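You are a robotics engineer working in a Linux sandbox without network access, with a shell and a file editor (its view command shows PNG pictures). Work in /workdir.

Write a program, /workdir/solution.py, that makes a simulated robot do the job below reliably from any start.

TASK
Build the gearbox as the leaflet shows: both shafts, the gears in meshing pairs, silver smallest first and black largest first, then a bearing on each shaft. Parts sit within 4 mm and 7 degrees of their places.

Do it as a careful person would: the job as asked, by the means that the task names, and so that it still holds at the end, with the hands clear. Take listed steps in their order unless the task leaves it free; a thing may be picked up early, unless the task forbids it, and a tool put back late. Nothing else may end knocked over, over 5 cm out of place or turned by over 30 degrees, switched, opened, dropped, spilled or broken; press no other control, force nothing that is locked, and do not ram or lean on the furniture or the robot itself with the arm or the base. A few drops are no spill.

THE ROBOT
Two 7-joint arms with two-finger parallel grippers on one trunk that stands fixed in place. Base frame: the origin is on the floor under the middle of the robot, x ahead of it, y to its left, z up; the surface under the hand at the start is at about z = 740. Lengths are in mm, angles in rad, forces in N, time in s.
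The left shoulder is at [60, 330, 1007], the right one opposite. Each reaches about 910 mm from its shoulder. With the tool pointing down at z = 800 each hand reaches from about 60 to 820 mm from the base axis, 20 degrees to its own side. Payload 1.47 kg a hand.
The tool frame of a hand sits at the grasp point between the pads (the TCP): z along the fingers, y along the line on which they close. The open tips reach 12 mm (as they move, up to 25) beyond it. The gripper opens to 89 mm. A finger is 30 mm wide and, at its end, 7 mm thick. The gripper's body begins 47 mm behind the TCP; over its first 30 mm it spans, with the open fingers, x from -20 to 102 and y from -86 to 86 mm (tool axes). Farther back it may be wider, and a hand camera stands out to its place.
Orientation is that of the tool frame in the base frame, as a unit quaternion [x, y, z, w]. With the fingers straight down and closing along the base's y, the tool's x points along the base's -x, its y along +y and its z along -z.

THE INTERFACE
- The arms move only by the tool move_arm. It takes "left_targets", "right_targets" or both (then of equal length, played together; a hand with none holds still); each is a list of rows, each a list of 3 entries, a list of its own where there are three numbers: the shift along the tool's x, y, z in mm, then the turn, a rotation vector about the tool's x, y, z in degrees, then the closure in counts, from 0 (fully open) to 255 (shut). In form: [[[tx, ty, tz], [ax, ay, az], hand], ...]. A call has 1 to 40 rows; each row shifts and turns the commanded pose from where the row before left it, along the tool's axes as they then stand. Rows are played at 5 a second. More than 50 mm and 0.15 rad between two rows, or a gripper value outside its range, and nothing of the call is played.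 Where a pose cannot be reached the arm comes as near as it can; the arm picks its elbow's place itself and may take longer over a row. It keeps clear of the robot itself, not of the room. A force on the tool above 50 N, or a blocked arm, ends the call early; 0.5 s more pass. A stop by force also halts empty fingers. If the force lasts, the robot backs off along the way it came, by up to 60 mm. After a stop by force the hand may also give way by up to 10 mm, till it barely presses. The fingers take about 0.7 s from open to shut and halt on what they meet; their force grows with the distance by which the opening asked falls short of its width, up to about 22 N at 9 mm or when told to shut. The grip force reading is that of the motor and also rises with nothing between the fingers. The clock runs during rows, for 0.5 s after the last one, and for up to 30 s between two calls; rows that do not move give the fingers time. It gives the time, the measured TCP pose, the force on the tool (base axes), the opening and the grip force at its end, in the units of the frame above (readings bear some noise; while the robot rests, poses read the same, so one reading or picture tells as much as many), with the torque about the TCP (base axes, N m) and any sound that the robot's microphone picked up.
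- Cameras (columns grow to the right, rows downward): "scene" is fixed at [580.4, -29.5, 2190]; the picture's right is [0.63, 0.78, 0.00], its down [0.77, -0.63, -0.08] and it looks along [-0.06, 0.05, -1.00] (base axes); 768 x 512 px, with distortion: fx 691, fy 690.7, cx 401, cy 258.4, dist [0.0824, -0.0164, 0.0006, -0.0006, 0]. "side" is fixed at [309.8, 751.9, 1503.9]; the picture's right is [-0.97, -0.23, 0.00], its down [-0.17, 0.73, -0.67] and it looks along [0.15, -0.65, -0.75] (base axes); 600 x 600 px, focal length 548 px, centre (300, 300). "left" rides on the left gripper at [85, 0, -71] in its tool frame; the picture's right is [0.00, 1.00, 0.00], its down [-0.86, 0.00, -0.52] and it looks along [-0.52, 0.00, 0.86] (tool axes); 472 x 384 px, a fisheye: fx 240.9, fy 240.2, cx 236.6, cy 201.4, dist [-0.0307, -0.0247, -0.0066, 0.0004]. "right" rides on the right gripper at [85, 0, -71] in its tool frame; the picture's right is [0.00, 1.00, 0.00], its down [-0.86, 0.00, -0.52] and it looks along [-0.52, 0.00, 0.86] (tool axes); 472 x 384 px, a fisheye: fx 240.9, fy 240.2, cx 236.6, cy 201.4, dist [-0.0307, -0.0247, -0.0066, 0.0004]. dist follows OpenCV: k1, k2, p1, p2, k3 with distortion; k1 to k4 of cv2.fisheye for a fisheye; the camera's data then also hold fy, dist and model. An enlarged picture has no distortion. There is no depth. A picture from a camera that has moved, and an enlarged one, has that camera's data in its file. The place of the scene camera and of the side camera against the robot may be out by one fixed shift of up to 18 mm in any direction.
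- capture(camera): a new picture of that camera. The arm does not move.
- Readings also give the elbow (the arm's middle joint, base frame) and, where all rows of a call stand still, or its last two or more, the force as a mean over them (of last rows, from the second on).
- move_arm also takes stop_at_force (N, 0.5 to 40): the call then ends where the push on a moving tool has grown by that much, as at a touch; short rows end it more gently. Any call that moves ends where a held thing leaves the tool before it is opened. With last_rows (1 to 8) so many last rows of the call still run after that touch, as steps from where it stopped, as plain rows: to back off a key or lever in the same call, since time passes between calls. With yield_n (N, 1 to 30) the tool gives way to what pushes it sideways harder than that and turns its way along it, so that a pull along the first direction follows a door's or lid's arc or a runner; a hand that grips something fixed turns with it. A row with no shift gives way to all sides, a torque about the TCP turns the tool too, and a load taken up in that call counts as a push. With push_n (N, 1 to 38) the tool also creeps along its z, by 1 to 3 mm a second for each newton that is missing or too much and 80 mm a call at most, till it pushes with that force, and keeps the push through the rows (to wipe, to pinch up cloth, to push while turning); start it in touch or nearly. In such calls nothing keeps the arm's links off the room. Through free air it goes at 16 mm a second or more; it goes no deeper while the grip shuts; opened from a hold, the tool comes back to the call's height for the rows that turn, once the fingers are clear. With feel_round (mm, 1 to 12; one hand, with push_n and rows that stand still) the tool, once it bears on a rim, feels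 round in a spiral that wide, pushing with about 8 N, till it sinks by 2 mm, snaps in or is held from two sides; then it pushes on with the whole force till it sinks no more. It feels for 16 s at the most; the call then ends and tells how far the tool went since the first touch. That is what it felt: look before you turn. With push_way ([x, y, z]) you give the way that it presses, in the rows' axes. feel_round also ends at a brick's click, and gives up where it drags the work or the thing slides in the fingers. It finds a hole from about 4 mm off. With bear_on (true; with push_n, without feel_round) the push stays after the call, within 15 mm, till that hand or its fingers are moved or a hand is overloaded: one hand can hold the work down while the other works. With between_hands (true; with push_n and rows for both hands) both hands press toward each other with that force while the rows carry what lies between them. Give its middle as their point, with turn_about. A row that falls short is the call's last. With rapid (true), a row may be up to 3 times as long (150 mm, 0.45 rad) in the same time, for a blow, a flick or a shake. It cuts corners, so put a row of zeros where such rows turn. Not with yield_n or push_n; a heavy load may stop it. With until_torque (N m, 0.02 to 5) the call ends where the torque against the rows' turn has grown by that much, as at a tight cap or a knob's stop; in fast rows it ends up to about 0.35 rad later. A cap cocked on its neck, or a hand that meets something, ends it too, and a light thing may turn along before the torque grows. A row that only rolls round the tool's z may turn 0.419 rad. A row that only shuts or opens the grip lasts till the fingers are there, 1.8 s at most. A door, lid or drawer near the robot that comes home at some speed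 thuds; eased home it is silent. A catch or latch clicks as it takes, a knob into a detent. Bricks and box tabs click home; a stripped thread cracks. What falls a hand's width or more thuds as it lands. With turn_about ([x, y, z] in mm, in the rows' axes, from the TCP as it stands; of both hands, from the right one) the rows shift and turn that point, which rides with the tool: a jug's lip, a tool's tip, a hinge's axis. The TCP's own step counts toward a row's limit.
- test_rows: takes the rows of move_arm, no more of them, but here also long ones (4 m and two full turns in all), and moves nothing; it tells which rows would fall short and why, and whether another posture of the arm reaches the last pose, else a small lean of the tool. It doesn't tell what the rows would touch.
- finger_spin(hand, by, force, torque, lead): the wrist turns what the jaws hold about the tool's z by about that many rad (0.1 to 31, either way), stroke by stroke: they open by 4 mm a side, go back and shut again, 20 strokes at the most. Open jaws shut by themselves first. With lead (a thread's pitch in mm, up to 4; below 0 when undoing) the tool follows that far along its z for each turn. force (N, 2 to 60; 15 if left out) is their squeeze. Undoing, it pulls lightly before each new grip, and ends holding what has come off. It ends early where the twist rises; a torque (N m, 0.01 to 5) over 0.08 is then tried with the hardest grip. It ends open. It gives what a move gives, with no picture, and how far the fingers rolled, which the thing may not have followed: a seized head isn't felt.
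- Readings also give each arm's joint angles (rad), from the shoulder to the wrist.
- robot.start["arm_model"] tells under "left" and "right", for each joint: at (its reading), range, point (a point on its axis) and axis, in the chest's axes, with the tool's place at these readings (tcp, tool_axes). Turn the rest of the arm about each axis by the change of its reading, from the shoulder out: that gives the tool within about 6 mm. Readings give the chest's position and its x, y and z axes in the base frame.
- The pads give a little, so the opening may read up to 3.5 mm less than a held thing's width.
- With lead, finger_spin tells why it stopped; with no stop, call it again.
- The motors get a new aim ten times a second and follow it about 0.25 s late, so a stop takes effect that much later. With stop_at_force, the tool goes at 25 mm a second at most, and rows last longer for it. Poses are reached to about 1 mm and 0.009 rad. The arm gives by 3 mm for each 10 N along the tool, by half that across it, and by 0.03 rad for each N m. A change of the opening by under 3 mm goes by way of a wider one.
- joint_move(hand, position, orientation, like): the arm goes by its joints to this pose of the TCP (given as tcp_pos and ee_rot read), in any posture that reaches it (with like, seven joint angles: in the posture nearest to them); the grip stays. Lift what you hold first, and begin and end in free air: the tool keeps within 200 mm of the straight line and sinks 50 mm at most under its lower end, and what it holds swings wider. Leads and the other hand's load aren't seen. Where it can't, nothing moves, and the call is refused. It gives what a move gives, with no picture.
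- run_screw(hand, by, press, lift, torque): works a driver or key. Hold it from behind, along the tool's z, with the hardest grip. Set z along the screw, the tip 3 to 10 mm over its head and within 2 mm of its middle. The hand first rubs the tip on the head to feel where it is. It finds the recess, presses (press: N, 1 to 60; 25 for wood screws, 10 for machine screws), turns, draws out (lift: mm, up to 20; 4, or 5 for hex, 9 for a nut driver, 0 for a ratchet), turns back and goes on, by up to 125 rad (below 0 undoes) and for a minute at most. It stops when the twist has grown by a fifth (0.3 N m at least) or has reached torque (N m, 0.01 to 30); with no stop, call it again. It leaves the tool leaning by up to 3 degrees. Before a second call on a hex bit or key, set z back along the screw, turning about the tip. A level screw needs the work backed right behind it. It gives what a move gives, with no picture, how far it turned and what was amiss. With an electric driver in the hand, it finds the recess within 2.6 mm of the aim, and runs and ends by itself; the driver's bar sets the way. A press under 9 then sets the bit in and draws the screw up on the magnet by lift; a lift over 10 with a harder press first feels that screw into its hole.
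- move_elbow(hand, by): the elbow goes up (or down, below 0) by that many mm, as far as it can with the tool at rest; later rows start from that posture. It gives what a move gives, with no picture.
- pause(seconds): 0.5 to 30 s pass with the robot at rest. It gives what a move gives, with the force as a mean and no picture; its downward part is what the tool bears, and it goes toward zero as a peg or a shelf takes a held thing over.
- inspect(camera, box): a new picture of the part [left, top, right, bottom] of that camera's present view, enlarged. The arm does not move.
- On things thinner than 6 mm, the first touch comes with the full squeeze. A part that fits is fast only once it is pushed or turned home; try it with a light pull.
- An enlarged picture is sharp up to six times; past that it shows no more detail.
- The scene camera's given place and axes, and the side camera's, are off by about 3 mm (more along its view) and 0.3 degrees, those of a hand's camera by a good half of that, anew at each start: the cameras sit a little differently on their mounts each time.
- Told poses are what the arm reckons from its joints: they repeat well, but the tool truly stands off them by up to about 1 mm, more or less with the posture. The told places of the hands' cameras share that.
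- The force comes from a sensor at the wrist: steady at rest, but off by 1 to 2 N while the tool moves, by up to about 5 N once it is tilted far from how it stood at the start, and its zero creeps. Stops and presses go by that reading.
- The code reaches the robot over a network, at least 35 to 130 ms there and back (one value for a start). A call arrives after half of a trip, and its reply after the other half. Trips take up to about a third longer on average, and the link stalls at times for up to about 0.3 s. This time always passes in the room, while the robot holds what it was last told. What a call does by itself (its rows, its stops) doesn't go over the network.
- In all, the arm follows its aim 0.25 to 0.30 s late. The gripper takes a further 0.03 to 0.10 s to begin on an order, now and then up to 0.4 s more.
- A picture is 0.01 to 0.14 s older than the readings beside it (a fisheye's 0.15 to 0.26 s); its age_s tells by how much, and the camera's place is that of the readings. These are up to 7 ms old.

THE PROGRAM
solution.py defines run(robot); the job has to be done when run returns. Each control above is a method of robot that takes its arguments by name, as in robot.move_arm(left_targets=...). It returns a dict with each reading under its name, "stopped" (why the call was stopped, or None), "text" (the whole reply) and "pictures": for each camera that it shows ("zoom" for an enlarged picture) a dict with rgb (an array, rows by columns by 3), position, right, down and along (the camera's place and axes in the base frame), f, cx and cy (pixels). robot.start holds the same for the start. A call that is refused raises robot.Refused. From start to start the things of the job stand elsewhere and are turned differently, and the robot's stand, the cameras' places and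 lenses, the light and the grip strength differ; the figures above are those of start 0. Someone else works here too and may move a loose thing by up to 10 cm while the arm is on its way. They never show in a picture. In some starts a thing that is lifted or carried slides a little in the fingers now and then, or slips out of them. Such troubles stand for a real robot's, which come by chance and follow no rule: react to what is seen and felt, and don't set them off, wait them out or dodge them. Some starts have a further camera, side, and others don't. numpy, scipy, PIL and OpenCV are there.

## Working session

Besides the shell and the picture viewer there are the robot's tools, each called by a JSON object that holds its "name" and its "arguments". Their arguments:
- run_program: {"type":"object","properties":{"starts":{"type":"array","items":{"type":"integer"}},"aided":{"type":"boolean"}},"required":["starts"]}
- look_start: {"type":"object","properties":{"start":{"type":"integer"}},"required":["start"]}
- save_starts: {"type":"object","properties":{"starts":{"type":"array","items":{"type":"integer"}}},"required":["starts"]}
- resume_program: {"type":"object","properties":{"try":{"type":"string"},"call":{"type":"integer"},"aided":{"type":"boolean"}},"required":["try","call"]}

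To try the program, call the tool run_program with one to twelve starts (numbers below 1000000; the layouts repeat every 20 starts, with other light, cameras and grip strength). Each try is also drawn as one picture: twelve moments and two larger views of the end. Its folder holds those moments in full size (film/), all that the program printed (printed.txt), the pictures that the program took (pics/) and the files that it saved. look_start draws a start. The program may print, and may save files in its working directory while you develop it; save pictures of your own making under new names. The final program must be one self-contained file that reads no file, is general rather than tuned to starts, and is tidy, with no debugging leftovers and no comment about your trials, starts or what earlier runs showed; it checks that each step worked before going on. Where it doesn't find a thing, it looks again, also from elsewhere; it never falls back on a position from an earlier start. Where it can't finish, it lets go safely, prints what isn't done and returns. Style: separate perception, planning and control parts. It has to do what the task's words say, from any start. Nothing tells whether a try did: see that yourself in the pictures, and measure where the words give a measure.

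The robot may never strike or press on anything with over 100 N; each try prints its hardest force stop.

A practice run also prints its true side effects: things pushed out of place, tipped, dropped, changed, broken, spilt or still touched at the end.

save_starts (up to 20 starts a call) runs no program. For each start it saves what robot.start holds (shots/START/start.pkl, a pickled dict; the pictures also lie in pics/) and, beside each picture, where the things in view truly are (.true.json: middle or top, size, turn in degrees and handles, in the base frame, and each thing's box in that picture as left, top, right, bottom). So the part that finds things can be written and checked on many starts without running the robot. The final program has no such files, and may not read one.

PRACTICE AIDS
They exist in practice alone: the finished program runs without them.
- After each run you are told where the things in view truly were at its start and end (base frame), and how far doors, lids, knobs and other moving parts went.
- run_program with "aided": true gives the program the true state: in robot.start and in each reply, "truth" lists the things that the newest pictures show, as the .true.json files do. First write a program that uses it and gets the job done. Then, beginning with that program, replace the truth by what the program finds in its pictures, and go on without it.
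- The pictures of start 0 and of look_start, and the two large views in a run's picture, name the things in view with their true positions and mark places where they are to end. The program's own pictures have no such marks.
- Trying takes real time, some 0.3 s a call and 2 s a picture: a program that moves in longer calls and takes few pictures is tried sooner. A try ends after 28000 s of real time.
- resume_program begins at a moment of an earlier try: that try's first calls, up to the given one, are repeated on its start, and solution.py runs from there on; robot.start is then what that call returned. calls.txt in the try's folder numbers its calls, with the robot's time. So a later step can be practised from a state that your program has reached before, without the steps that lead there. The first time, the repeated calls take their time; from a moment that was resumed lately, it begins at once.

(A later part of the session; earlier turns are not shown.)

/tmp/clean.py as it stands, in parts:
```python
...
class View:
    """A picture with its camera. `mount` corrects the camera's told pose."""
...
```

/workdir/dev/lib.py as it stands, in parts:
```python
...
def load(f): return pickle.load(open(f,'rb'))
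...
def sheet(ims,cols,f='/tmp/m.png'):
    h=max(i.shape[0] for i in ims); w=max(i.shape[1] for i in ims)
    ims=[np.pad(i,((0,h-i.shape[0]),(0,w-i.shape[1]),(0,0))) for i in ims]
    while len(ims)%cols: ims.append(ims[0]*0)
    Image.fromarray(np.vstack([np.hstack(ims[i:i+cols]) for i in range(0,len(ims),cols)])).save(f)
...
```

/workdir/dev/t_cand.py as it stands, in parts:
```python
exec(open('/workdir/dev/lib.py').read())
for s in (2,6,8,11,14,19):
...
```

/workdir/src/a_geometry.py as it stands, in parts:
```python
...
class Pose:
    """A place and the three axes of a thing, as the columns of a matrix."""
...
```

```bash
            rivals = [part for part in parts if flat_distance(part.pose.place, again.pose.place) < 16.0]
            if all(again.score > rival.score for rival in rivals):
                parts = [part for part in parts if part not in rivals]
                parts.append(settled(view, again, self.bench.floors(again.pose.place)))
        self.note([replace(part, close_up=True) for part in parts if part.kind], place, 25.0)
        return view

    def look_around(self, place):
        """Searches the bench about a place with a hand's camera."""
        self.take_arm(self.arm_for(place))
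        self.hover(place, SEARCH_Z)
        views = [self.arm.look_at(at_height(place, BOARD_Z) + [x, y, 0.0], 95.0) for x in (-70, 70) for y in (-70, 70)]
        self.note(self.parts_on(Map(views, place - 150.0, place + 150.0, BOARD_Z + 10.0), 10), place, 120.0)

    def searches(self, kind):
        """Ever wider searches for a part; each yields how many of the leads are worth a close look."""
        yield 1
        if kind in self.last_seen:
            self.look_around(self.last_seen[kind])
            yield 1
        self.survey()
        yield 6
        places = [np.array([x, y, BOARD_Z]) for x in (330.0, 580.0) for y in np.arange(-500.0, 501.0, 250.0)]
        for place in sorted(places, key=lambda p: flat_distance(p, self.last_seen.get(kind, self.bench.case.place))):
            self.look_around(place)
            yield 1

    def find(self, kind):
        """The part as seen from close above, and the picture of it."""
        for count in self.searches(kind):
            for lead in self.bench.leads(kind)[:count]:
                if lead.kind is kind:
                    self.last_seen[kind] = lead.pose.place
                view = self.examine(lead)
                for part in self.bench.leads(kind):
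                    if part.kind is kind and part.close_up and flat_distance(part.pose.place, lead.pose.place) < 25.0:
                        return part, view
        raise Failure(f"the {kind.name} is not to be found")

    # ---- Handling ----

    def pick(self, part, view):
        arm, bench, kind = self.arm, self.bench, part.kind
        self.last_seen[kind] = part.pose.place
        floor, obstacles = floor_under(part, bench.floors(part.pose.place)), bench.obstacles(but=part)
        roughness = open_ground(view, part.pose.place, 60.0, floor, [part] if isinstance(kind, Wheel) else [])
        grasps = [(cost + 8.0 * sum(arm.mismatch(pose, bad) < 25.0 for bad in self.bad_grasps), pose)
                  for cost, pose in plan_grasps(part, floor, obstacles, roughness)]
        grasp = arm.choose(grasps, bench.obstacles())
        if grasp is None:
            raise Setback(f"there is no room to grip the {kind.name}")
        arm.set_opening(2 * kind.radius + GRASP_ROOM)
        arm.travel(grasp.moved(-65.0 * grasp.axis), bench.obstacles())

        middle = part.pose.apply([0.0, 0.0, kind.height / 2])
        view = arm.look_at(middle, 10.0 + max(kind.radius, 0.4 * kind.height))
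        again = settled(view, see_again(view, part, 6.0), bench.floors(part.pose.place))
        if again.score < 0.7 * SURE or np.linalg.norm(again.pose.place - part.pose.place) > 6.0:
            raise Setback(f"the {kind.name} no longer lies where it was seen")
        grasp = grasp.moved((again.pose.place - part.pose.place) * [1.0, 1.0, 0.0])
        arm.move_to(grasp.moved(-60.0 * grasp.axis))

        self.bad_grasps.append(grasp)
        if arm.feel_to((grasp.moved(-16.0 * grasp.axis), 5.0), (grasp, 3.5)) > 2.5:
            raise Setback(f"the fingers met something on the way to the {kind.name}")
        arm.grip(kind)
        self.bad_grasps.pop()
        arm.held = arm.pose.inverse() * again.pose
        bench.loose.remove(part)
        if isinstance(kind, Shaft):
            bench.holders.append(again.pose.place)
        arm.move_to(arm.aim.moved(-30.0 * arm.aim.axis), tolerance=3.0)

    def find_case_again(self):
        bench, view = self.bench, self.arm.look_wide()
        edges = case_edges(bench.bare_seats())
        case, share = refine([(view, edges)], bench.case, [2.0, 2.0, 0.5, 1e-6, 1e-6, 0.01], (3, 2, 1.5, 1.5))
        if share < 0.4:
            case = find_case([view], bench.case.place - 220.0, bench.case.place + 220.0, bench.bare_seats())
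        if case is None:
            raise Setback("the case is not where it was")
        bench.case = Pose(at_height(case.place, SEAT_Z), case.axes)

    def measure_held(self):
        arm, kind = self.arm, self.arm.load
        middle = (arm.pose * arm.held).apply([0.0, 0.0, kind.height / 2 if isinstance(kind, Shaft) else 0.0])
        view = arm.look_at(middle, 12.0 + max(kind.radius, 0.45 * kind.height))
        part = see_held(view, arm.pose, kind, arm.held)
        if part.score < 0.6 * SURE:
            return False
        arm.held = arm.pose.inverse() * (tooth_phase(view, part) if kind in BLACK_GEARS else part.pose)
        return True

    def entry_gap(self, step, tool):
        """How far the held part, with the tool at this pose, has gone onto its shaft or into its seat."""
        entry = SEAT_Z + (SHAFTS[step.seat].height if isinstance(step.kind, Wheel) else 0.0)
        return entry + hanging_depth(step.kind, tool * self.arm.held)

    def bring_over(self, step):
        """Carries the held part to above its place. Returns the tool's pose for letting go, if there is one."""
        arm, obstacles = self.arm, self.bench.obstacles()
        goal = arm.choose(plan_fits(step, arm.held, self.bench), obstacles)
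        if goal:
            rise = max(self.entry_gap(step, goal) + 14.0, LOOK_Z - goal.place[2])
            arm.travel(goal.moved(rise * UP), obstacles)
        return goal

    def push_home(self, step, goal):
        """Lowers the held part onto its shaft or into its seat. Returns whether it can be let go."""
        arm, engaged = self.arm, self.entry_gap(step, goal)
        arm.move_to(goal.moved((engaged + 4.0) * UP), tolerance=0.8)
        legs = [(goal.moved((engaged - 6.0) * UP), 2.0), (goal.moved(min(13.0, engaged - 6.0) * UP), 5.0), (goal, 2.5)]
        left = arm.feel_to(*legs, force=8.0)
        if engaged - left < 5.0:
            return False
        if step.kind in BLACK_GEARS:
            centre = (goal * arm.held).place
            for share in (0.3, -0.3, 0.5):
                if left < 3.0:
                    break
                goal_turned = Pose(centre, yawed(share * 2 * np.pi / step.kind.teeth)) * goal.moved(-centre)
                arm.move_to(arm.aim.moved(3.0 * UP), tolerance=3.0)
                arm.move_to(goal_turned.moved((left + 3.0) * UP), tolerance=3.0)
                left = arm.feel_to((goal_turned, 2.0), force=8.0)
        return True

    def fit(self, step):
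        """Puts the held part in its place and lets go."""
        arm = self.arm
        for _ in range(4):
            if self.bring_over(step) is None and arm.held.tilt < MOST_TOOL_LEAN:
                raise Setback(f"no pose is in reach to fit the {step.kind.name}")
            self.find_case_again()
            goal = self.measure_held() and self.bring_over(step)
            if not goal:
                raise Setback(f"the {step.kind.name} sits badly in the fingers")
            if self.push_home(step, goal):
                arm.release(RELEASE_ROOM)
                return
        raise Setback(f"the {step.kind.name} did not go into its place")

    def check(self, step):
        """Looks at the part just fitted, and notes it as built if it sits in its place."""
        arm, bench, kind = self.arm, self.bench, step.kind
        place = step.place_in(bench.case)
        arm.move_to(Pose(at_height(arm.aim.place, max(LOOK_Z, step.z + 95.0)), arm.aim.axes))
        arm.set_opening(FULL_OPENING)
        arm.move_to(arm.aim)
        view = arm.look_at(place + 0.4 * kind.height * UP, 14.0 + max(kind.radius, 0.45 * kind.height))
        part = see_fitted(view, step, bench.case)
        self.last_seen[kind] = place
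        if part.score < 0.6 * SURE:
            raise Setback(f"the {kind.name} is not on its seat")
        if np.linalg.norm(part.pose.place - place) > 3.0:
            bench.loose.append(replace(part, close_up=True))
            raise Setback(f"the {kind.name} sits {part.pose.place[2] - step.z:.0f} mm too high")
        bench.built[step] = tooth_phase(view, part) if kind in SILVER_GEARS else part.pose

    def set_down(self):
        """Puts the held part on a free spot of the bench and lets go."""
        arm, bench, kind = self.arm, self.bench, self.arm.load
        obstacles, view = bench.obstacles(), None
        near = bench.case.place + [0.0, 210.0 * arm.sign, 0.0]
        self.go(plan_hovers(at_height(near, SEARCH_Z), obstacles), "look from", wrist_limit=2.6)
        roughness = open_ground(arm.look_at(at_height(near, BOARD_Z), 130.0), near, 130.0, BOARD_Z, [])
        patch = grid((-42, 42), (0, 42), 0.0, 3.0)
        spots = grid((-80, 80), (0, 80), 0.0, 10.0) + at_height(near, BOARD_Z + 2.0)
        spot = min(spots, key=lambda p: roughness(p + patch) + 0.5 / max(1.0, room_around(p[None], obstacles) - 45.0))
        goal = arm.choose(plan_set_downs(kind, arm.held, spot, obstacles), obstacles)
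        if goal is None:
            raise Failure(f"there is no free spot for the {kind.name}")
        arm.travel(goal.moved(30.0 * UP), obstacles)
        arm.feel_to((goal.moved(-3.0 * UP), 2.0), force=4.0)
        bench.loose.append(Sighting(kind, Pose(at_height(spot, (arm.pose * arm.held).place[2])), SURE))
        arm.release(GRASP_ROOM)

    def back_off(self):
        """After a setback: frees the hand and takes it up and away."""
        arm = self.arm
        if arm is None:
            return
        if arm.load is None:
            arm.release(RELEASE_ROOM)
        if arm.aim.place[2] < LOOK_Z:
            arm.move_to(arm.aim.moved(-min(30.0, LOOK_Z - arm.aim.place[2]) * arm.aim.axis), tolerance=3.0)
        if arm.load:
            self.set_down()

    def carry_out(self, step):
        for attempt in range(ATTEMPTS):
            try:
                if attempt:
                    self.back_off()
                self.pick(*self.find(step.kind))
                self.fit(step)
                self.check(step)
                return
            except Setback as setback:
                print(f"{step}: {setback}")
        raise Failure(f"the {step.kind.name} could not be fitted")

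    def build(self):
        for arm in (self.left, self.right):
            self.park(arm)
        self.survey()
        for step in STEPS:
            self.carry_out(step)

    def wind_up(self):
        if self.arm:
            if self.arm.load or len(self.bench.built) < len(STEPS):
                self.back_off()
            self.park(self.arm)


def run(robot):
    job = Job(robot)
    for stage in (job.build, job.wind_up):
        try:
            stage()
        except (Failure, Setback, robot.Refused) as trouble:
            print(f"Stopped: {trouble}")
    missing = [str(step) for step in STEPS if step not in job.bench.built]
    print("Not done: " + ", ".join(missing) if missing else "The gearbox is built.")
E
cat > dev/shim.py <<'E'


# ---- development log ----
import pickle as _pk, time as _tm
np.set_printoptions(precision=2, suppress=True, linewidth=200)
_log = open('log.txt', 'w')
_state = {'n': 0}
def _say(*a): print(*a, file=_log, flush=True)
def _fmt(x):
    if isinstance(x, Sighting): return '<%s %s tilt %.1f yaw %.1f sc %.2f>' % (x.kind.name if x.kind else None, x.pose.place, np.degrees(x.pose.tilt), np.degrees(x.pose.yaw), x.score)
    if isinstance(x, Pose): return '<%s tilt %.1f yaw %.1f>' % (x.place, np.degrees(x.tilt), np.degrees(x.yaw))
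    if isinstance(x, (list, tuple)): return '[' + ', '.join(_fmt(y) for y in x) + ']'
    if isinstance(x, View): return 'view'
    return str(x)
def _wrap(owner, name, show):
    f = owner[name] if isinstance(owner, dict) else getattr(owner, name)
    def g(*a, **k):
        try: r = f(*a, **k)
        except Exception as e:
            _say('  !!', name, repr(e)); raise
        try:
            t = show(r, *a, **k)
            if t: _say(' ', name, t)
        except Exception as e: _say('log error', name, repr(e))
        return r
    if isinstance(owner, dict): owner[name] = g
    else: setattr(owner, name, g)
def _armlog(r, a, poses, **k):
    d = a.reading; s = a.side; _state['n'] += 1
    return '%s t%.0f n%d %s err %s/%.1f j7 %.2f el %d F %s op %.1f %s' % (s[0], d['time'], len(poses), _fmt(a.aim), a.pose.place - a.aim.place, np.degrees(np.linalg.norm(rotation_vector(a.pose.axes.T @ a.aim.axes))), d[s + '_joint angles'][6], d[s + '_elbow'][2], np.round(d[s + '_ft_force']), a.opening, (d['stopped'] or '')[:200])
_wrap(Arm, 'play', _armlog)
_wrap(Arm, 'can_follow', lambda r, a, p: None if r else 'NO ' + _fmt(p[-1]))
def _keep(r, a, *rest):
    _state['p'] = _state.get('p', 0) + 1
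    _pk.dump((r.picture, a.mount and (a.mount.place, a.mount.axes), (a.pose.place, a.pose.axes), a.held and (a.held.place, a.held.axes)), open('v%03d.pkl' % _state['p'], 'wb'))
    return 'v%03d' % _state['p']
_wrap(Arm, 'look_at', _keep); _wrap(Arm, 'look_wide', _keep)
_wrap(Job, 'parts_on', lambda r, *a: _fmt(r))
_wrap(Job, 'survey', lambda r, j: 'case %s leaflet %s shift %s' % (_fmt(j.bench.case), _fmt(j.bench.leaflet), j.scene_shift))
_wrap(Job, 'calibrate_camera', lambda r, j: _fmt(j.arm.mount) + _fmt(j.bench.case))
_wrap(Job, 'find', lambda r, *a: _fmt(r[0]))
_wrap(Job, 'find_case_again', lambda r, j: _fmt(j.bench.case))
_wrap(Job, 'measure_held', lambda r, j: _fmt(j.arm.held))
_wrap(Job, 'pick', lambda r, j, *a: _fmt(j.arm.held))
_wrap(Job, 'check', lambda r, j, s: 'OK %s %s off %s cpu %.0f' % (s, _fmt(j.bench.built[s]), j.bench.built[s].place - s.place_in(j.bench.case), _tm.process_time()))
for _n in ('see_held', 'see_fitted', 'settled'): _wrap(globals(), _n, (lambda r, *a: _fmt(r)) if _n != 'settled' else (lambda r, v, *a: _fmt(r) if v.focal[0] < 1300 and v.camera.place[2] < 950 else None))
E
cat > dev/build.sh <<'E'
#!/bin/bash
cd /workdir
cat src/[a-z]_*.py > /tmp/clean.py
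if [ "$1" = clean ]; then cp /tmp/clean.py solution.py; else cat /tmp/clean.py dev/shim.py > solution.py; fi
python3 -c "import ast;ast.parse(open('/workdir/solution.py').read())" && wc -l solution.py
E
chmod +x dev/build.sh; dev/build.sh; python3 -m pyflakes /tmp/clean.py 2>&1 | head; grep -c . /tmp/clean.py
```

```text
1516 solution.py
python3.13: No module named pyflakes
1192
```

{"name": "run_program", "arguments": {"starts": [0,2]}}

```text
start 0: the program ran to its end; ended at 524 s after 406 calls; force stops 0; side effects: none; picture: runs/010_start0/film.png
truly, at the start (base frame, mm): crankcase half middle [502.0, 46.0, 768.0], turned 96.0 degrees; main shaft middle [578.0, 337.0, 805.0], turned -90.0 degrees; smallest silver gear middle [549.0, 449.0, 747.0], turned -105.0 degrees; small silver gear middle [447.0, 362.0, 756.0], turned 7.0 degrees; large silver gear middle [502.0, 266.0, 756.0], turned -139.0 degrees; largest silver gear middle [430.0, 432.0, 747.0], turned -150.0 degrees; ball bearing middle [628.0, 353.0, 751.0], turned 127.0 degrees; lay shaft middle [578.0, -257.0, 800.0], turned -90.0 degrees; largest black gear middle [520.0, -152.0, 756.0], turned 21.0 degrees; large black gear middle [346.0, -49.0, 747.0], turned -143.0 degrees; small black gear middle [500.0, -363.0, 747.0], turned 150.0 degrees; smallest black gear middle [352.0, -333.0, 747.0], turned 151.0 degrees; ball bearing middle [708.0, -276.0, 745.0], turned 25.0 degrees; lay shaft board middle [490.0, -215.0, 755.0], turned -90.0 degrees; main shaft board middle [490.0, 295.0, 755.0], turned -90.0 degrees; oily cotton waste middle [767.0, -234.0, 756.0]
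truly, at the end (base frame, mm): crankcase half middle [502.0, 46.0, 768.0], turned 96.0 degrees; main shaft middle [500.0, 68.0, 810.0], turned 106.0 degrees; smallest silver gear middle [500.0, 68.0, 786.0], turned -123.0 degrees; small silver gear middle [500.0, 68.0, 800.0], turned 6.0 degrees; large silver gear middle [500.0, 68.0, 814.0], turned 84.0 degrees; largest silver gear middle [500.0, 68.0, 828.0], turned -151.0 degrees; ball bearing middle [495.0, 108.0, 840.0], turned 39.0 degrees; lay shaft middle [495.0, 108.0, 805.0], turned 108.0 degrees; largest black gear middle [495.0, 108.0, 786.0], turned 28.0 degrees; large black gear middle [496.0, 109.0, 800.0], turned -61.0 degrees; small black gear middle [496.0, 108.0, 814.0], turned -167.0 degrees; smallest black gear middle [496.0, 108.0, 828.0], turned 148.0 degrees; ball bearing middle [500.0, 68.0, 840.0], turned -59.0 degrees; fallen leaf middle [355.0, 542.0, 742.0], turned -125.0 degrees; fallen leaf middle [420.0, 630.0, 742.0], turned 153.0 degrees
truly, parts that move: choke knob slides from 0 (shut) to 13 (open) mm: 0 at the start, 0 to 0 on the way, 0 at the end; idle screw turns from 0 (shut) to 540 (open) degrees: 180 at the start, 180 to 180 on the way, 180 at the end; throttle lever turns from 0 (shut) to 75 (open) degrees: -0 at the start, -0 to -0 on the way, -0 at the end
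The gearbox is built.

start 2: the program ran to its end; ended at 476 s after 353 calls; force stops 1, the hardest at 50 N; side effects: none; picture: runs/010_start2/film.png
truly, at the start (base frame, mm): crankcase half middle [391.0, -1.0, 768.0], turned 99.0 degrees; main shaft middle [528.0, 287.0, 805.0], turned -90.0 degrees; smallest silver gear middle [310.0, 339.0, 751.0], turned 148.0 degrees; small silver gear middle [415.0, 176.0, 756.0], turned 86.0 degrees; large silver gear middle [311.0, 236.0, 756.0], turned -161.0 degrees; largest silver gear middle [486.0, 391.0, 747.0], turned 30.0 degrees; ball bearing middle [625.0, 370.0, 745.0], turned 130.0 degrees; lay shaft middle [540.0, -292.0, 800.0], turned -89.0 degrees; largest black gear middle [370.0, -427.0, 747.0], turned -155.0 degrees; large black gear middle [475.0, -286.0, 756.0], turned 117.0 degrees; small black gear middle [476.0, -395.0, 747.0], turned -103.0 degrees; smallest black gear middle [312.0, -238.0, 752.0], turned 22.0 degrees; ball bearing middle [529.0, 35.0, 745.0], turned 61.0 degrees; main shaft board middle [440.0, 245.0, 755.0], turned -90.0 degrees; pebble middle [562.0, 397.0, 742.0], turned -40.0 degrees; sweet wrapper middle [583.0, 409.0, 740.0], its own corners [[561.0, 406.0, 740.0], [599.0, 395.0, 740.0], [605.0, 412.0, 740.0], [567.0, 424.0, 740.0]], 100% lying open
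truly, at the end (base frame, mm): crankcase half middle [391.0, -1.0, 768.0], turned 99.0 degrees; main shaft middle [388.0, 21.0, 810.0], turned -162.0 degrees; smallest silver gear middle [388.0, 21.0, 786.0], turned 128.0 degrees; small silver gear middle [418.0, 172.0, 756.0], turned 88.0 degrees; large silver gear middle [312.0, 229.0, 756.0], turned -160.0 degrees; largest silver gear middle [486.0, 391.0, 747.0], turned 30.0 degrees; ball bearing middle [625.0, 370.0, 745.0], turned 130.0 degrees; lay shaft middle [382.0, 61.0, 805.0], turned 110.0 degrees; largest black gear middle [370.0, -427.0, 747.0], turned -155.0 degrees; large black gear middle [475.0, -287.0, 756.0], turned 117.0 degrees; small black gear middle [476.0, -395.0, 747.0], turned -103.0 degrees; smallest black gear middle [312.0, -238.0, 752.0], turned 21.0 degrees; ball bearing middle [529.0, 35.0, 745.0], turned 61.0 degrees; fallen leaf middle [305.0, 492.0, 742.0], turned -125.0 degrees; fallen leaf middle [370.0, 580.0, 742.0], turned 153.0 degrees
truly, parts that move: choke knob slides from 0 (shut) to 13 (open) mm: 0 at the start, 0 to 0 on the way, 0 at the end; idle screw turns from 0 (shut) to 540 (open) degrees: 180 at the start, 180 to 180 on the way, 180 at the end
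smallest silver gear on the main seat: the fingers closed to 19 mm, not on the smallest silver gear
smallest silver gear on the main seat: the fingers closed to 0 mm, not on the smallest silver gear
smallest silver gear on the main seat: the fingers closed to 0 mm, not on the smallest silver gear
smallest silver gear on the main seat: the fingers closed to 0 mm, not on the smallest silver gear
smallest silver gear on the main seat: the fingers closed to 0 mm, not on the smallest silver gear
smallest silver gear on the main seat: the fingers closed to 0 mm, not on the smallest silver gear
smallest silver gear on the main seat: the smallest silver gear slipped out of the fingers
Stopped: the smallest silver gear is not to be found
Not done: smallest silver gear on the main seat, largest black gear on the lay seat, small silver gear on the main seat, large black gear on the lay seat, large silver gear on the main seat, small black gear on the lay seat, largest silver gear on the main seat, smallest black gear on the lay seat, ball bearing on the main seat, ball bearing on the lay seat
```

```bash
cd /workdir; grep -n "check OK" runs/010_start2/log.txt; awk '/check OK lay shaft/{f=1} f' runs/010_start2/log.txt | cut -c1-230 | head -75
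```

```text
42:  check OK main shaft on the main seat <[387.13  21.46 775.84] tilt 0.0 yaw -0.0> off [-0.19  0.48 -0.16] cpu 26
80:  check OK lay shaft on the lay seat <[382.6   62.53 777.17] tilt 0.8 yaw -0.0> off [-0.09  1.02  1.17] cpu 32
  check OK lay shaft on the lay seat <[382.6   62.53 777.17] tilt 0.8 yaw -0.0> off [-0.09  1.02  1.17] cpu 32
  play r t128 n18 <[ 200. -630. 1030.] tilt 0.0 yaw 75.0> err [ 1.2 -0.9 -0.5]/0.3 j7 -1.79 el 1209 F [0. 0. 0.] op 88.8 
  play r t129 n1 <[ 200. -630. 1030.] tilt 0.0 yaw 75.0> err [ 1.4 -0.8 -0.6]/0.4 j7 -1.79 el 1208 F [-0.  0.  0.] op 88.8 
  play r t130 n2 <[ 200. -630. 1030.] tilt 0.0 yaw 75.0> err [ 0.2 -0.2  0.5]/0.4 j7 -1.80 el 1210 F [0. 0. 0.] op 88.8 
  play l t133 n9 <[310.1  335.92 905.  ] tilt 0.0 yaw -75.0> err [ 0.8  -0.12 -0.1 ]/0.2 j7 -1.05 el 1244 F [0. 0. 0.] op 88.8 
  look_at v017
  parts_on [<smallest silver gear [310.2  337.39 754.92] tilt 32.8 yaw 6.8 sc 0.38>]
  find <smallest silver gear [309.97 338.04 753.32] tilt 32.5 yaw 7.2 sc 0.39>
  play l t136 n8 <[297.23 389.83 827.91] tilt 32.5 yaw -68.9> err [0.77 0.67 0.09]/0.3 j7 -1.61 el 1223 F [-1. -2.  0.] op 46.3 
  look_at v018
  play l t137 n2 <[297.37 388.49 823.69] tilt 32.5 yaw -68.9> err [ 1.13  0.91 -0.29]/0.2 j7 -1.62 el 1225 F [-1. -2.  0.] op 46.3 
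  play l t141 n14 <[304.72 357.14 773.06] tilt 32.5 yaw -68.9> err [ 1.18  0.06 -0.26]/0.2 j7 -1.65 el 1242 F [-1. -2.  0.] op 46.3 
  play l t142 n1 <[304.72 357.14 773.06] tilt 32.5 yaw -68.9> err [1.38 1.46 0.64]/0.2 j7 -1.65 el 1242 F [-1. -0.  3.] op 18.8 
  !! pick Setback('the fingers closed to 19 mm, not on the smallest silver gear')
  play l t143 n1 <[304.72 357.14 773.06] tilt 32.5 yaw -68.9> err [0.78 0.46 0.04]/0.2 j7 -1.65 el 1241 F [-1. -2.  0.] op 26.7 
  play l t144 n2 <[301.05 372.82 798.37] tilt 32.5 yaw -68.9> err [ 1.25  0.78 -0.27]/0.2 j7 -1.64 el 1235 F [-1. -2.  0.] op 26.7 
  play l t146 n9 <[309.97 338.04 905.  ] tilt 0.0 yaw -75.0> err [ 1.23 -0.04  0.  ]/0.3 j7 -1.05 el 1243 F [0. 0. 0.] op 88.8 
  look_at v019
  parts_on [<smallest silver gear [311.54 336.02 754.36] tilt 34.3 yaw 8.5 sc 0.40>]
  find <smallest silver gear [311.37 336.94 752.08] tilt 33.7 yaw 8.3 sc 0.41>
  play l t154 n29 <[297.63 385.57 827.76] tilt 33.7 yaw 95.1> err [ 1.37  0.83 -0.36]/0.2 j7 0.68 el 1296 F [-1. -2.  0.] op 46.1 
  play l t155 n1 <[297.63 385.57 827.76] tilt 33.7 yaw 95.1> err [ 1.27  0.83 -0.36]/0.3 j7 0.68 el 1296 F [-1. -2.  0.] op 46.1 
  play l t156 n2 <[297.63 385.57 827.76] tilt 33.7 yaw 95.1> err [ 0.17  0.33 -0.36]/0.3 j7 0.69 el 1295 F [-1. -2.  0.] op 46.1 
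  look_at v020
  play l t157 n2 <[298.83 383.47 823.61] tilt 33.7 yaw 95.1> err [-0.13  0.33  0.19]/0.2 j7 0.68 el 1296 F [-1. -2.  0.] op 46.1 
  play l t160 n14 <[307.89 351.41 773.71] tilt 33.7 yaw 95.1> err [ 0.31 -0.41 -0.41]/0.2 j7 0.46 el 1304 F [-1. -2.  1.] op 46.1 
  play l t162 n1 <[307.89 351.41 773.71] tilt 33.7 yaw 95.1> err [ 0.01 -0.51 -0.21]/0.2 j7 0.47 el 1304 F [-1. -2.  0.] op 0.0 stopped in row 1 (left hand): the held thing left the tool; the commanded pose is now the measured one
  !! pick Setback('the fingers closed to 0 mm, not on the smallest silver gear')
  play l t162 n1 <[307.89 351.41 773.71] tilt 33.7 yaw 95.1> err [-0.09 -0.51 -0.21]/0.2 j7 0.47 el 1304 F [-1. -2.  0.] op 8.0 
  play l t164 n2 <[303.36 367.44 798.66] tilt 33.7 yaw 95.1> err [-0.36 -0.44 -0.46]/0.2 j7 0.59 el 1301 F [-1. -2.  0.] op 8.0 
  play l t166 n10 <[311.37 336.94 905.  ] tilt 0.0 yaw 90.0> err [ 0.13 -0.54  0.  ]/0.3 j7 1.41 el 1256 F [0. 0. 0.] op 88.1 
  look_at v021
  parts_on [<smallest silver gear [336.18 338.73 752.27] tilt 27.7 yaw -10.1 sc 0.85>]
  find <smallest silver gear [336.18 338.73 752.27] tilt 27.7 yaw -10.1 sc 0.85>
  play l t169 n7 <[334.78 384.62 828.82] tilt 27.7 yaw 92.4> err [-0.38  0.18 -0.12]/0.4 j7 0.78 el 1304 F [-1. -1.  0.] op 46.3 
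  look_at v022
  play l t170 n2 <[335.25 382.77 824.39] tilt 27.7 yaw 92.4> err [-0.25 -0.07 -0.49]/0.4 j7 0.77 el 1304 F [-1. -1.  0.] op 46.3 
  play l t173 n14 <[336.07 354.86 771.29] tilt 27.7 yaw 92.4> err [-0.47 -0.06 -0.49]/0.4 j7 0.63 el 1302 F [-1. -1.  0.] op 46.3 
  play l t175 n1 <[336.07 354.86 771.29] tilt 27.7 yaw 92.4> err [2.13 2.64 3.71]/0.5 j7 0.64 el 1302 F [-1. -1.  2.] op 0.0 stopped in row 1 (left hand): the held thing left the tool; the commanded pose is now the measured one
  !! pick Setback('the fingers closed to 0 mm, not on the smallest silver gear')
  play l t176 n1 <[336.07 354.86 771.29] tilt 27.7 yaw 92.4> err [2.33 3.04 4.31]/0.5 j7 0.64 el 1302 F [-1. -0.  2.] op 8.0 
  play l t177 n2 <[335.66 368.82 797.84] tilt 27.7 yaw 92.4> err [1.94 2.98 3.26]/0.5 j7 0.71 el 1304 F [-1. -1.  0.] op 8.0 
  play l t178 n1 <[335.66 368.82 797.84] tilt 27.7 yaw 92.4> err [2.04 2.98 3.26]/0.5 j7 0.71 el 1303 F [-1. -1. -0.] op 8.0 
  play l t179 n2 <[335.66 368.82 797.84] tilt 27.7 yaw 92.4> err [-0.06 -0.72  0.26]/0.3 j7 0.72 el 1304 F [-1. -1.  0.] op 8.0 
  play l t181 n8 <[336.18 338.73 905.  ] tilt 0.0 yaw 90.0> err [ 0.52 -0.53  0.5 ]/0.3 j7 1.42 el 1273 F [ 0.  0. -0.] op 88.1 
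  look_at v023
  parts_on [<smallest silver gear [329.91 337.57 753.43] tilt 28.5 yaw -7.0 sc 0.81>]
  find <smallest silver gear [329.91 337.57 753.43] tilt 28.5 yaw -7.0 sc 0.81>
  play l t185 n13 <[315.01 378.6  833.92] tilt 28.5 yaw 138.2> err [-0.31 -0.6   0.18]/0.2 j7 1.41 el 1295 F [-1. -1.  0.] op 46.3 
  look_at v024
  play l t186 n2 <[314.62 376.25 829.52] tilt 28.5 yaw 138.2> err [ 0.18 -0.65 -0.12]/0.2 j7 1.40 el 1295 F [-1. -1.  0.] op 46.1 
  play l t190 n14 <[324.38 349.36 776.78] tilt 28.5 yaw 138.2> err [ 0.22 -0.76  0.12]/0.2 j7 1.20 el 1305 F [-1. -1.  0.] op 46.1 
  play l t191 n1 <[324.38 349.36 776.78] tilt 28.5 yaw 138.2> err [-0.28 -0.26  0.92]/0.2 j7 1.21 el 1303 F [-2. -0.  3.] op 0.0 
  !! pick Setback('the fingers closed to 0 mm, not on the smallest silver gear')
  play l t192 n1 <[324.38 349.36 776.78] tilt 28.5 yaw 138.2> err [-0.28 -0.06  0.52]/0.2 j7 1.20 el 1304 F [-1. -1.  3.] op 7.6 
  play l t193 n2 <[319.5  362.81 803.15] tilt 28.5 yaw 138.2> err [ 0.   -0.51 -0.05]/0.2 j7 1.32 el 1301 F [-1. -1.  0.] op 8.0 
  play l t195 n8 <[329.91 337.57 905.  ] tilt 0.0 yaw 135.0> err [ 0.29 -1.27 -0.5 ]/0.4 j7 2.11 el 1263 F [0. 0. 0.] op 88.3 
  look_at v025
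  parts_on [<smallest silver gear [338.47 336.09 751.77] tilt 21.8 yaw -7.0 sc 0.81>]
  find <smallest silver gear [338.47 336.09 751.77] tilt 21.8 yaw -7.0 sc 0.81>
  play l t200 n16 <[344.07 369.02 835.48] tilt 21.8 yaw 53.9> err [-0.57 -0.62 -0.08]/0.1 j7 0.37 el 1303 F [-0. -1.  0.] op 45.6 
  look_at v026
  play l t201 n2 <[344.71 366.78 830.84] tilt 21.8 yaw 53.9> err [ 0.39 -0.48 -0.54]/0.1 j7 0.37 el 1304 F [-0. -1.  0.] op 45.6 
  play l t204 n14 <[340.98 344.86 775.11] tilt 21.8 yaw 53.9> err [ 0.02 -0.26 -0.51]/0.1 j7 0.25 el 1303 F [-0. -0.  0.] op 45.6 
  play l t205 n1 <[340.98 344.86 775.11] tilt 21.8 yaw 53.9> err [1.62 1.24 3.19]/0.2 j7 0.26 el 1303 F [-1.  2.  8.] op 0.0 
  !! pick Setback('the fingers closed to 0 mm, not on the smallest silver gear')
  play l t207 n1 <[340.98 344.86 775.11] tilt 21.8 yaw 53.9> err [1.92 1.44 3.99]/0.1 j7 0.27 el 1303 F [ 0. -0.  2.] op 7.6 
  play l t208 n2 <[342.85 355.82 802.97] tilt 21.8 yaw 53.9> err [-0.15 -0.22 -0.27]/0.1 j7 0.32 el 1304 F [-0. -1. -0.] op 8.0 
  play l t210 n8 <[338.47 336.09 905.  ] tilt 0.0 yaw 60.0> err [ 0.33 -0.59 -0.8 ]/0.3 j7 0.95 el 1276 F [0. 0. 0.] op 88.3 
  look_at v027
  parts_on [<smallest silver gear [334.58 334.94 752.5 ] tilt 26.9 yaw 9.2 sc 0.85>]
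  find <smallest silver gear [334.69 335.82 752.51] tilt 18.3 yaw -18.1 sc 0.86>
  play l t214 n11 <[328.23 363.11 837.36] tilt 18.3 yaw 15.1> err [ 0.17 -0.11 -0.36]/0.3 j7 -0.21 el 1288 F [-1. -1. -0.] op 46.1 
  look_at v028
  play l t215 n2 <[327.89 361.07 832.61] tilt 18.3 yaw 15.1> err [-0.09 -0.47 -1.21]/0.1 j7 -0.21 el 1290 F [-0. -1.  0.] op 46.1 
```

```bash
cd /workdir; awk '/look_at v028/{f=1} f' runs/010_start2/log.txt | cut -c1-300 | head -44 | grep -v "n[12] <" ; cat > dev/v.py <<'E'
exec(open('/workdir/dev/lib.py').read())
def vload(run,n):
    p,m,t,h=load(f'/workdir/runs/{run}/v{int(n):03d}.pkl')
    return View(p,m and Pose(*m)),Pose(*t),h and Pose(*h)
if __name__=='__main__' and len(sys.argv)>2:
    ims=[vload(sys.argv[1],n)[0].picture['rgb'].copy() for n in sys.argv[2:]]
    for im,n in zip(ims,sys.argv[2:]): cv2.putText(im,n,(5,20),0,0.6,(255,255,0),2)
    S=float(os.environ.get('S',0.75))
    sheet([cv2.resize(i,None,fx=S,fy=S,interpolation=cv2.INTER_AREA) for i in ims],min(len(ims),int(os.environ.get('C',5))))
E
python3 dev/v.py 010_start2 17 18 22 28 30 31 32 33 34 35
```

```text
  look_at v028
  play l t218 n14 <[332.23 342.75 775.64] tilt 18.3 yaw 15.1> err [ 0.67  0.55 -0.44]/0.2 j7 -0.41 el 1302 F [-1. -1.  0.] op 46.1 
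  !! pick Setback('the fingers closed to 0 mm, not on the smallest silver gear')
  play l t224 n7 <[334.69 335.82 905.  ] tilt 0.0 yaw 15.0> err [ 2.11 -0.12  1.7 ]/0.1 j7 0.26 el 1276 F [ 0.  0. -0.] op 88.8 
  look_at v029
  parts_on [<smallest silver gear [336.08 337.49 747.  ] tilt 0.0 yaw -14.3 sc 0.76>]
  find <smallest silver gear [337.84 337.49 750.78] tilt 5.2 yaw -12.6 sc 0.77>
  play l t230 n12 <[329.36 347.01 834.99] tilt 5.2 yaw -47.3> err [-0.86  0.29  0.61]/0.2 j7 -0.81 el 1280 F [ 0. -0.  0.] op 45.6 
  look_at v030
  play l t234 n14 <[331.05 342.96 772.  ] tilt 5.2 yaw -47.3> err [-0.75  0.54 -0.1 ]/0.2 j7 -0.87 el 1302 F [0. 0. 1.] op 45.6 stopped in row 14 (left hand): the force on the tool changed by as much as was asked; the commanded pose now lies on the row's line, as far along as the tool got
  pick <[ 5.    0.03 26.48] tilt 5.4 yaw -34.1>
  play l t240 n13 <[385.78  28.81 910.9 ] tilt 5.4 yaw -65.2> err [-0.98  0.09 -0.4 ]/0.2 j7 -0.46 el 1303 F [ 0.  0. -0.] op 29.3 
  look_wide v031
  find_case_again <[387.34  21.63 776.  ] tilt 0.0 yaw 98.5>
  look_at v032
  see_held <smallest silver gear [387.12  22.6  883.15] tilt 1.5 yaw -36.6 sc 0.54>
  measure_held <[ 4.06  0.33 27.87] tilt 7.0 yaw -28.8>
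  play l t242 n4 <[385.28  28.76 912.17] tilt 7.0 yaw -70.1> err [-1.38  0.44  0.13]/0.3 j7 -0.57 el 1304 F [-0. -0. -0.] op 29.3 
  !! play Setback('the smallest silver gear slipped out of the fingers')
  play l t252 n10 <[463. 371. 905.] tilt 0.0 yaw -75.0> err [ 1.7 -0.3  0.6]/0.4 j7 -1.37 el 1304 F [0. 0. 0.] op 88.8 
  look_at v033
  parts_on [<largest silver gear [486.25 391.94 747.  ] tilt 0.0 yaw -3.1 sc 0.76>]
  play l t256 n5 <[ 337.84  337.49 1010.  ] tilt 0.0 yaw -75.0> err [-0.44 -0.59 -0.9 ]/0.5 j7 -1.19 el 1260 F [0. 0. 0.] op 88.8 
  look_at v034
  look_at v035
  look_at v036
  look_at v037
  parts_on [<large silver gear [311.13 229.93 756.  ] tilt 0.0 yaw -8.2 sc 0.79>, <largest silver gear [486.39 391.7  747.  ] tilt 0.0 yaw -3.0 sc 0.73>, <None [463.84 376.49 759.  ] tilt 0.0 yaw 0.0 sc 0.19>]
```

View /tmp/m.png

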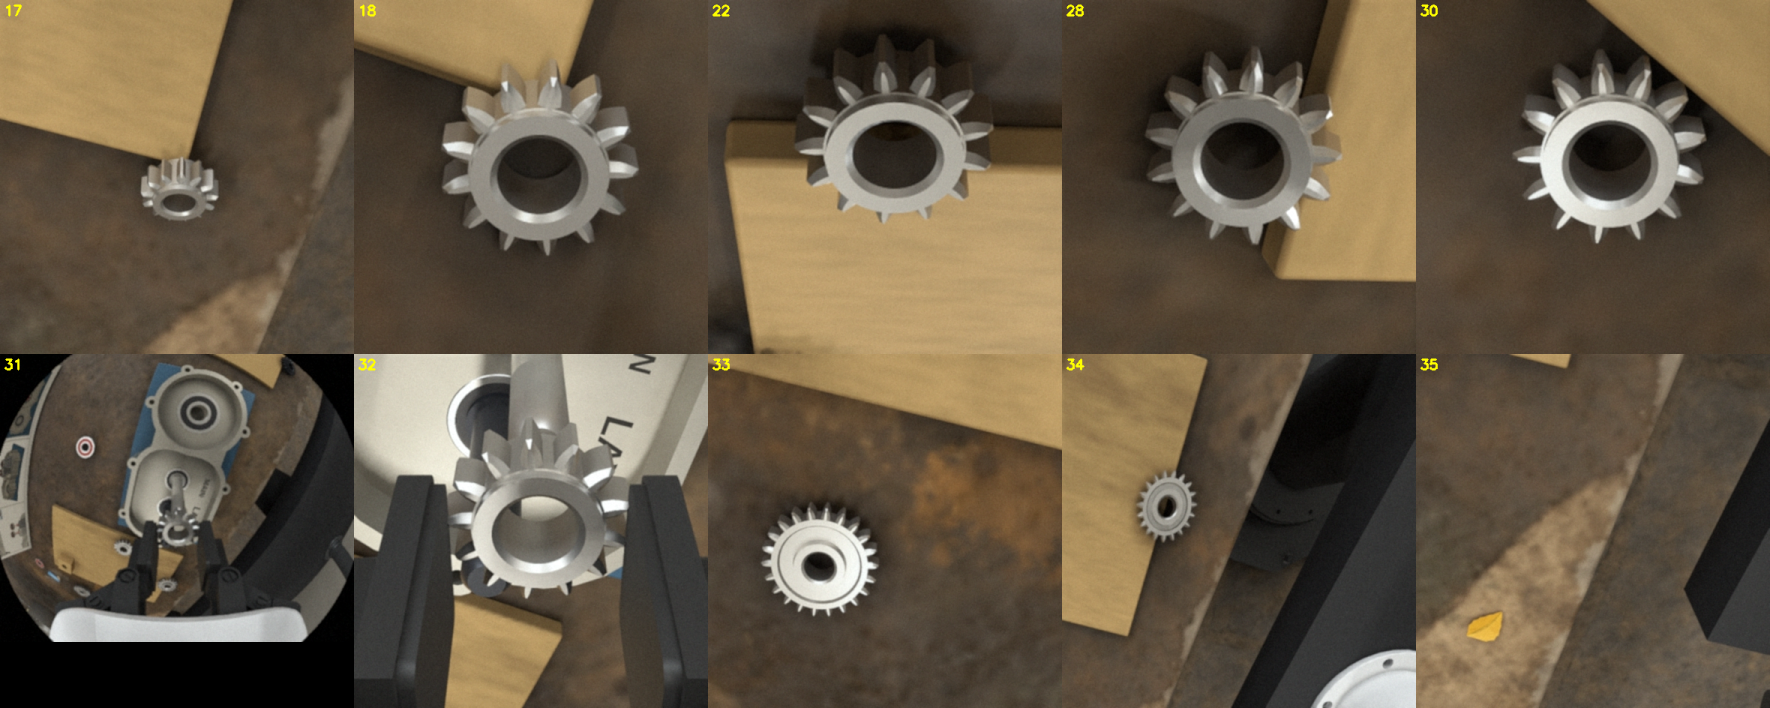

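```bash
cd /workdir; grep -n -B3 -A3 "stopped in" runs/010_start2/log.txt | grep -v "as was asked" | grep -B3 -A3 -i "above\|50 N\|blocked" | cut -c1-420; echo; grep "check OK\|measure_held\|  pick\|stopped\|NO \|calib" runs/010_start0/log.txt | cut -c1-170
```

```text
153-  look_at v028
154-  play l t215 n2 <[327.89 361.07 832.61] tilt 18.3 yaw 15.1> err [-0.09 -0.47 -1.21]/0.1 j7 -0.21 el 1290 F [-0. -1.  0.] op 46.1 
155-  play l t218 n14 <[332.23 342.75 775.64] tilt 18.3 yaw 15.1> err [ 0.67  0.55 -0.44]/0.2 j7 -0.41 el 1302 F [-1. -1.  0.] op 46.1 
156:  play l t220 n1 <[332.23 342.75 775.64] tilt 18.3 yaw 15.1> err [ 1.87 -0.15  2.66]/0.3 j7 -0.39 el 1302 F [ 0. -1.  2.] op 0.0 stopped in row 1 (left hand): the force on the tool passed its limit at 50 N (the readings are from after the stop); the commanded pose is now the measured one
157-  !! pick Setback('the fingers closed to 0 mm, not on the smallest silver gear')
158-  play l t220 n1 <[332.23 342.75 775.64] tilt 18.3 yaw 15.1> err [ 2.07 -0.15  2.66]/0.3 j7 -0.39 el 1302 F [-1. -0.  4.] op 8.0 
159-  play l t222 n2 <[330.06 351.91 804.12] tilt 18.3 yaw 15.1> err [ 1.14 -0.61  1.68]/0.3 j7 -0.27 el 1297 F [ 0. -1. -1.] op 8.0 

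  calibrate_camera <[-0.2   2.43 -3.52] tilt 0.1 yaw -0.1><[501.01  68.85 776.  ] tilt 0.0 yaw 96.3>
  pick <[-0.32 -0.54 62.3 ] tilt 0.3 yaw 89.9>
  measure_held <[-0.37 -0.12 63.88] tilt 1.3 yaw 89.9>
  play l t63 n12 <[501.86  66.36 858.42] tilt 1.3 yaw -73.8> err [ 0.84 -0.56 -0.12]/0.1 j7 -0.88 el 1268 F [-0.  0.  0.] op 12.0 stopped in row 6 (left hand): the force 
  measure_held <[-0.4  -0.   64.22] tilt 1.6 yaw 89.9>
  play l t71 n12 <[501.83  65.81 844.  ] tilt 1.6 yaw -73.8> err [-0.03  0.79  0.1 ]/0.4 j7 -0.88 el 1265 F [-1.  0. -0.] op 12.0 stopped in row 12 (left hand): the force
  check OK main shaft on the main seat <[500.77  68.52 776.61] tilt 0.6 yaw 0.0> off [-0.28  0.67  0.61] cpu 21
  calibrate_camera <[ 0.95 -0.48 -2.42] tilt 0.0 yaw -0.0><[500.39  67.63 776.  ] tilt 0.0 yaw 96.4>
  pick <[ 0.03  0.41 53.4 ] tilt 0.2 yaw -100.0>
  measure_held <[-1.23  0.3  54.18] tilt 1.6 yaw -100.0>
  check OK lay shaft on the lay seat <[495.97 108.33 775.93] tilt 0.7 yaw -0.0> off [ 0.29  0.98 -0.07] cpu 27
  pick <[ 0.5  -0.65 20.  ] tilt 0.1 yaw -62.0>
  measure_held <[-0.79  0.09 20.5 ] tilt 0.1 yaw -62.4>
  check OK smallest silver gear on the main seat <[500.65  68.99 785.37] tilt 0.2 yaw 14.4> off [-0.92  0.77  0.37] cpu 28
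  pick <[-0.51  0.45 16.9 ] tilt 0.2 yaw 96.4>
  measure_held <[-1.24 -0.51 18.61] tilt 0.6 yaw 96.6>
  check OK largest black gear on the lay seat <[496.15 107.76 786.87] tilt 0.4 yaw 1.6> off [0.69 0.47 1.87] cpu 45
  pick <[-0.92 -0.44 18.9 ] tilt 0.1 yaw -78.9>
  measure_held <[-1.69 -0.11 18.98] tilt 0.2 yaw -79.1>
  check OK small silver gear on the main seat <[501.42  68.3  800.07] tilt 0.3 yaw 6.5> off [ 0.01 -0.21  1.07] cpu 47
  pick <[ 0.22  0.22 16.9 ] tilt 0.3 yaw 7.7>
  measure_held <[-0.27  0.19 16.1 ] tilt 0.7 yaw -7.5>
  check OK large black gear on the lay seat <[496.92 109.07 800.53] tilt 0.4 yaw -1.2> off [0.66 0.42 1.53] cpu 48
  pick <[ 0.45  0.53 18.9 ] tilt 0.1 yaw 71.3>
  measure_held <[ 1.14 -0.08 19.4 ] tilt 0.2 yaw 71.2>
  check OK large silver gear on the main seat <[501.32  67.85 814.32] tilt 0.4 yaw 8.4> off [-0.04  0.08  1.32] cpu 58
  pick <[ 0.92 -0.12 18.79] tilt 0.5 yaw 64.1>
  measure_held <[ 0.66  0.76 18.78] tilt 0.4 yaw 64.0>
  check OK small black gear on the lay seat <[496.45 107.43 814.08] tilt 0.2 yaw 4.6> off [ 0.42 -0.22  1.08] cpu 59
  pick <[-0.49  0.25 18.4 ] tilt 0.2 yaw -65.4>
  measure_held <[-1.1   0.04 18.07] tilt 0.7 yaw -65.4>
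  check OK largest silver gear on the main seat <[501.04  68.   828.17] tilt 0.2 yaw -3.2> off [-0.31 -0.43  1.17] cpu 61
  pick <[-0.29 -1.24 19.5 ] tilt 0.3 yaw 99.6>
  measure_held <[-0.85  0.56 19.56] tilt 0.7 yaw 80.2>
  check OK smallest black gear on the lay seat <[496.21 107.53 827.61] tilt 0.3 yaw 8.3> off [ 0.26 -0.2   0.61] cpu 62
  pick <[-0.5  -0.24 21.1 ] tilt 0.5 yaw 9.7>
  measure_held <[-0.95  0.63 22.23] tilt 0.8 yaw 9.7>
  check OK ball bearing on the main seat <[499.94  67.79 839.18] tilt 0.2 yaw -0.0> off [-0.18  0.52  0.18] cpu 63
  pick <[ 0.77  0.09 23.08] tilt 0.5 yaw 169.9>
  measure_held <[-0.3   0.2  24.83] tilt 0.2 yaw 169.9>
  check OK ball bearing on the lay seat <[496.46 109.43 841.38] tilt 0.7 yaw -0.0> off [0.   0.61 2.38] cpu 65
```

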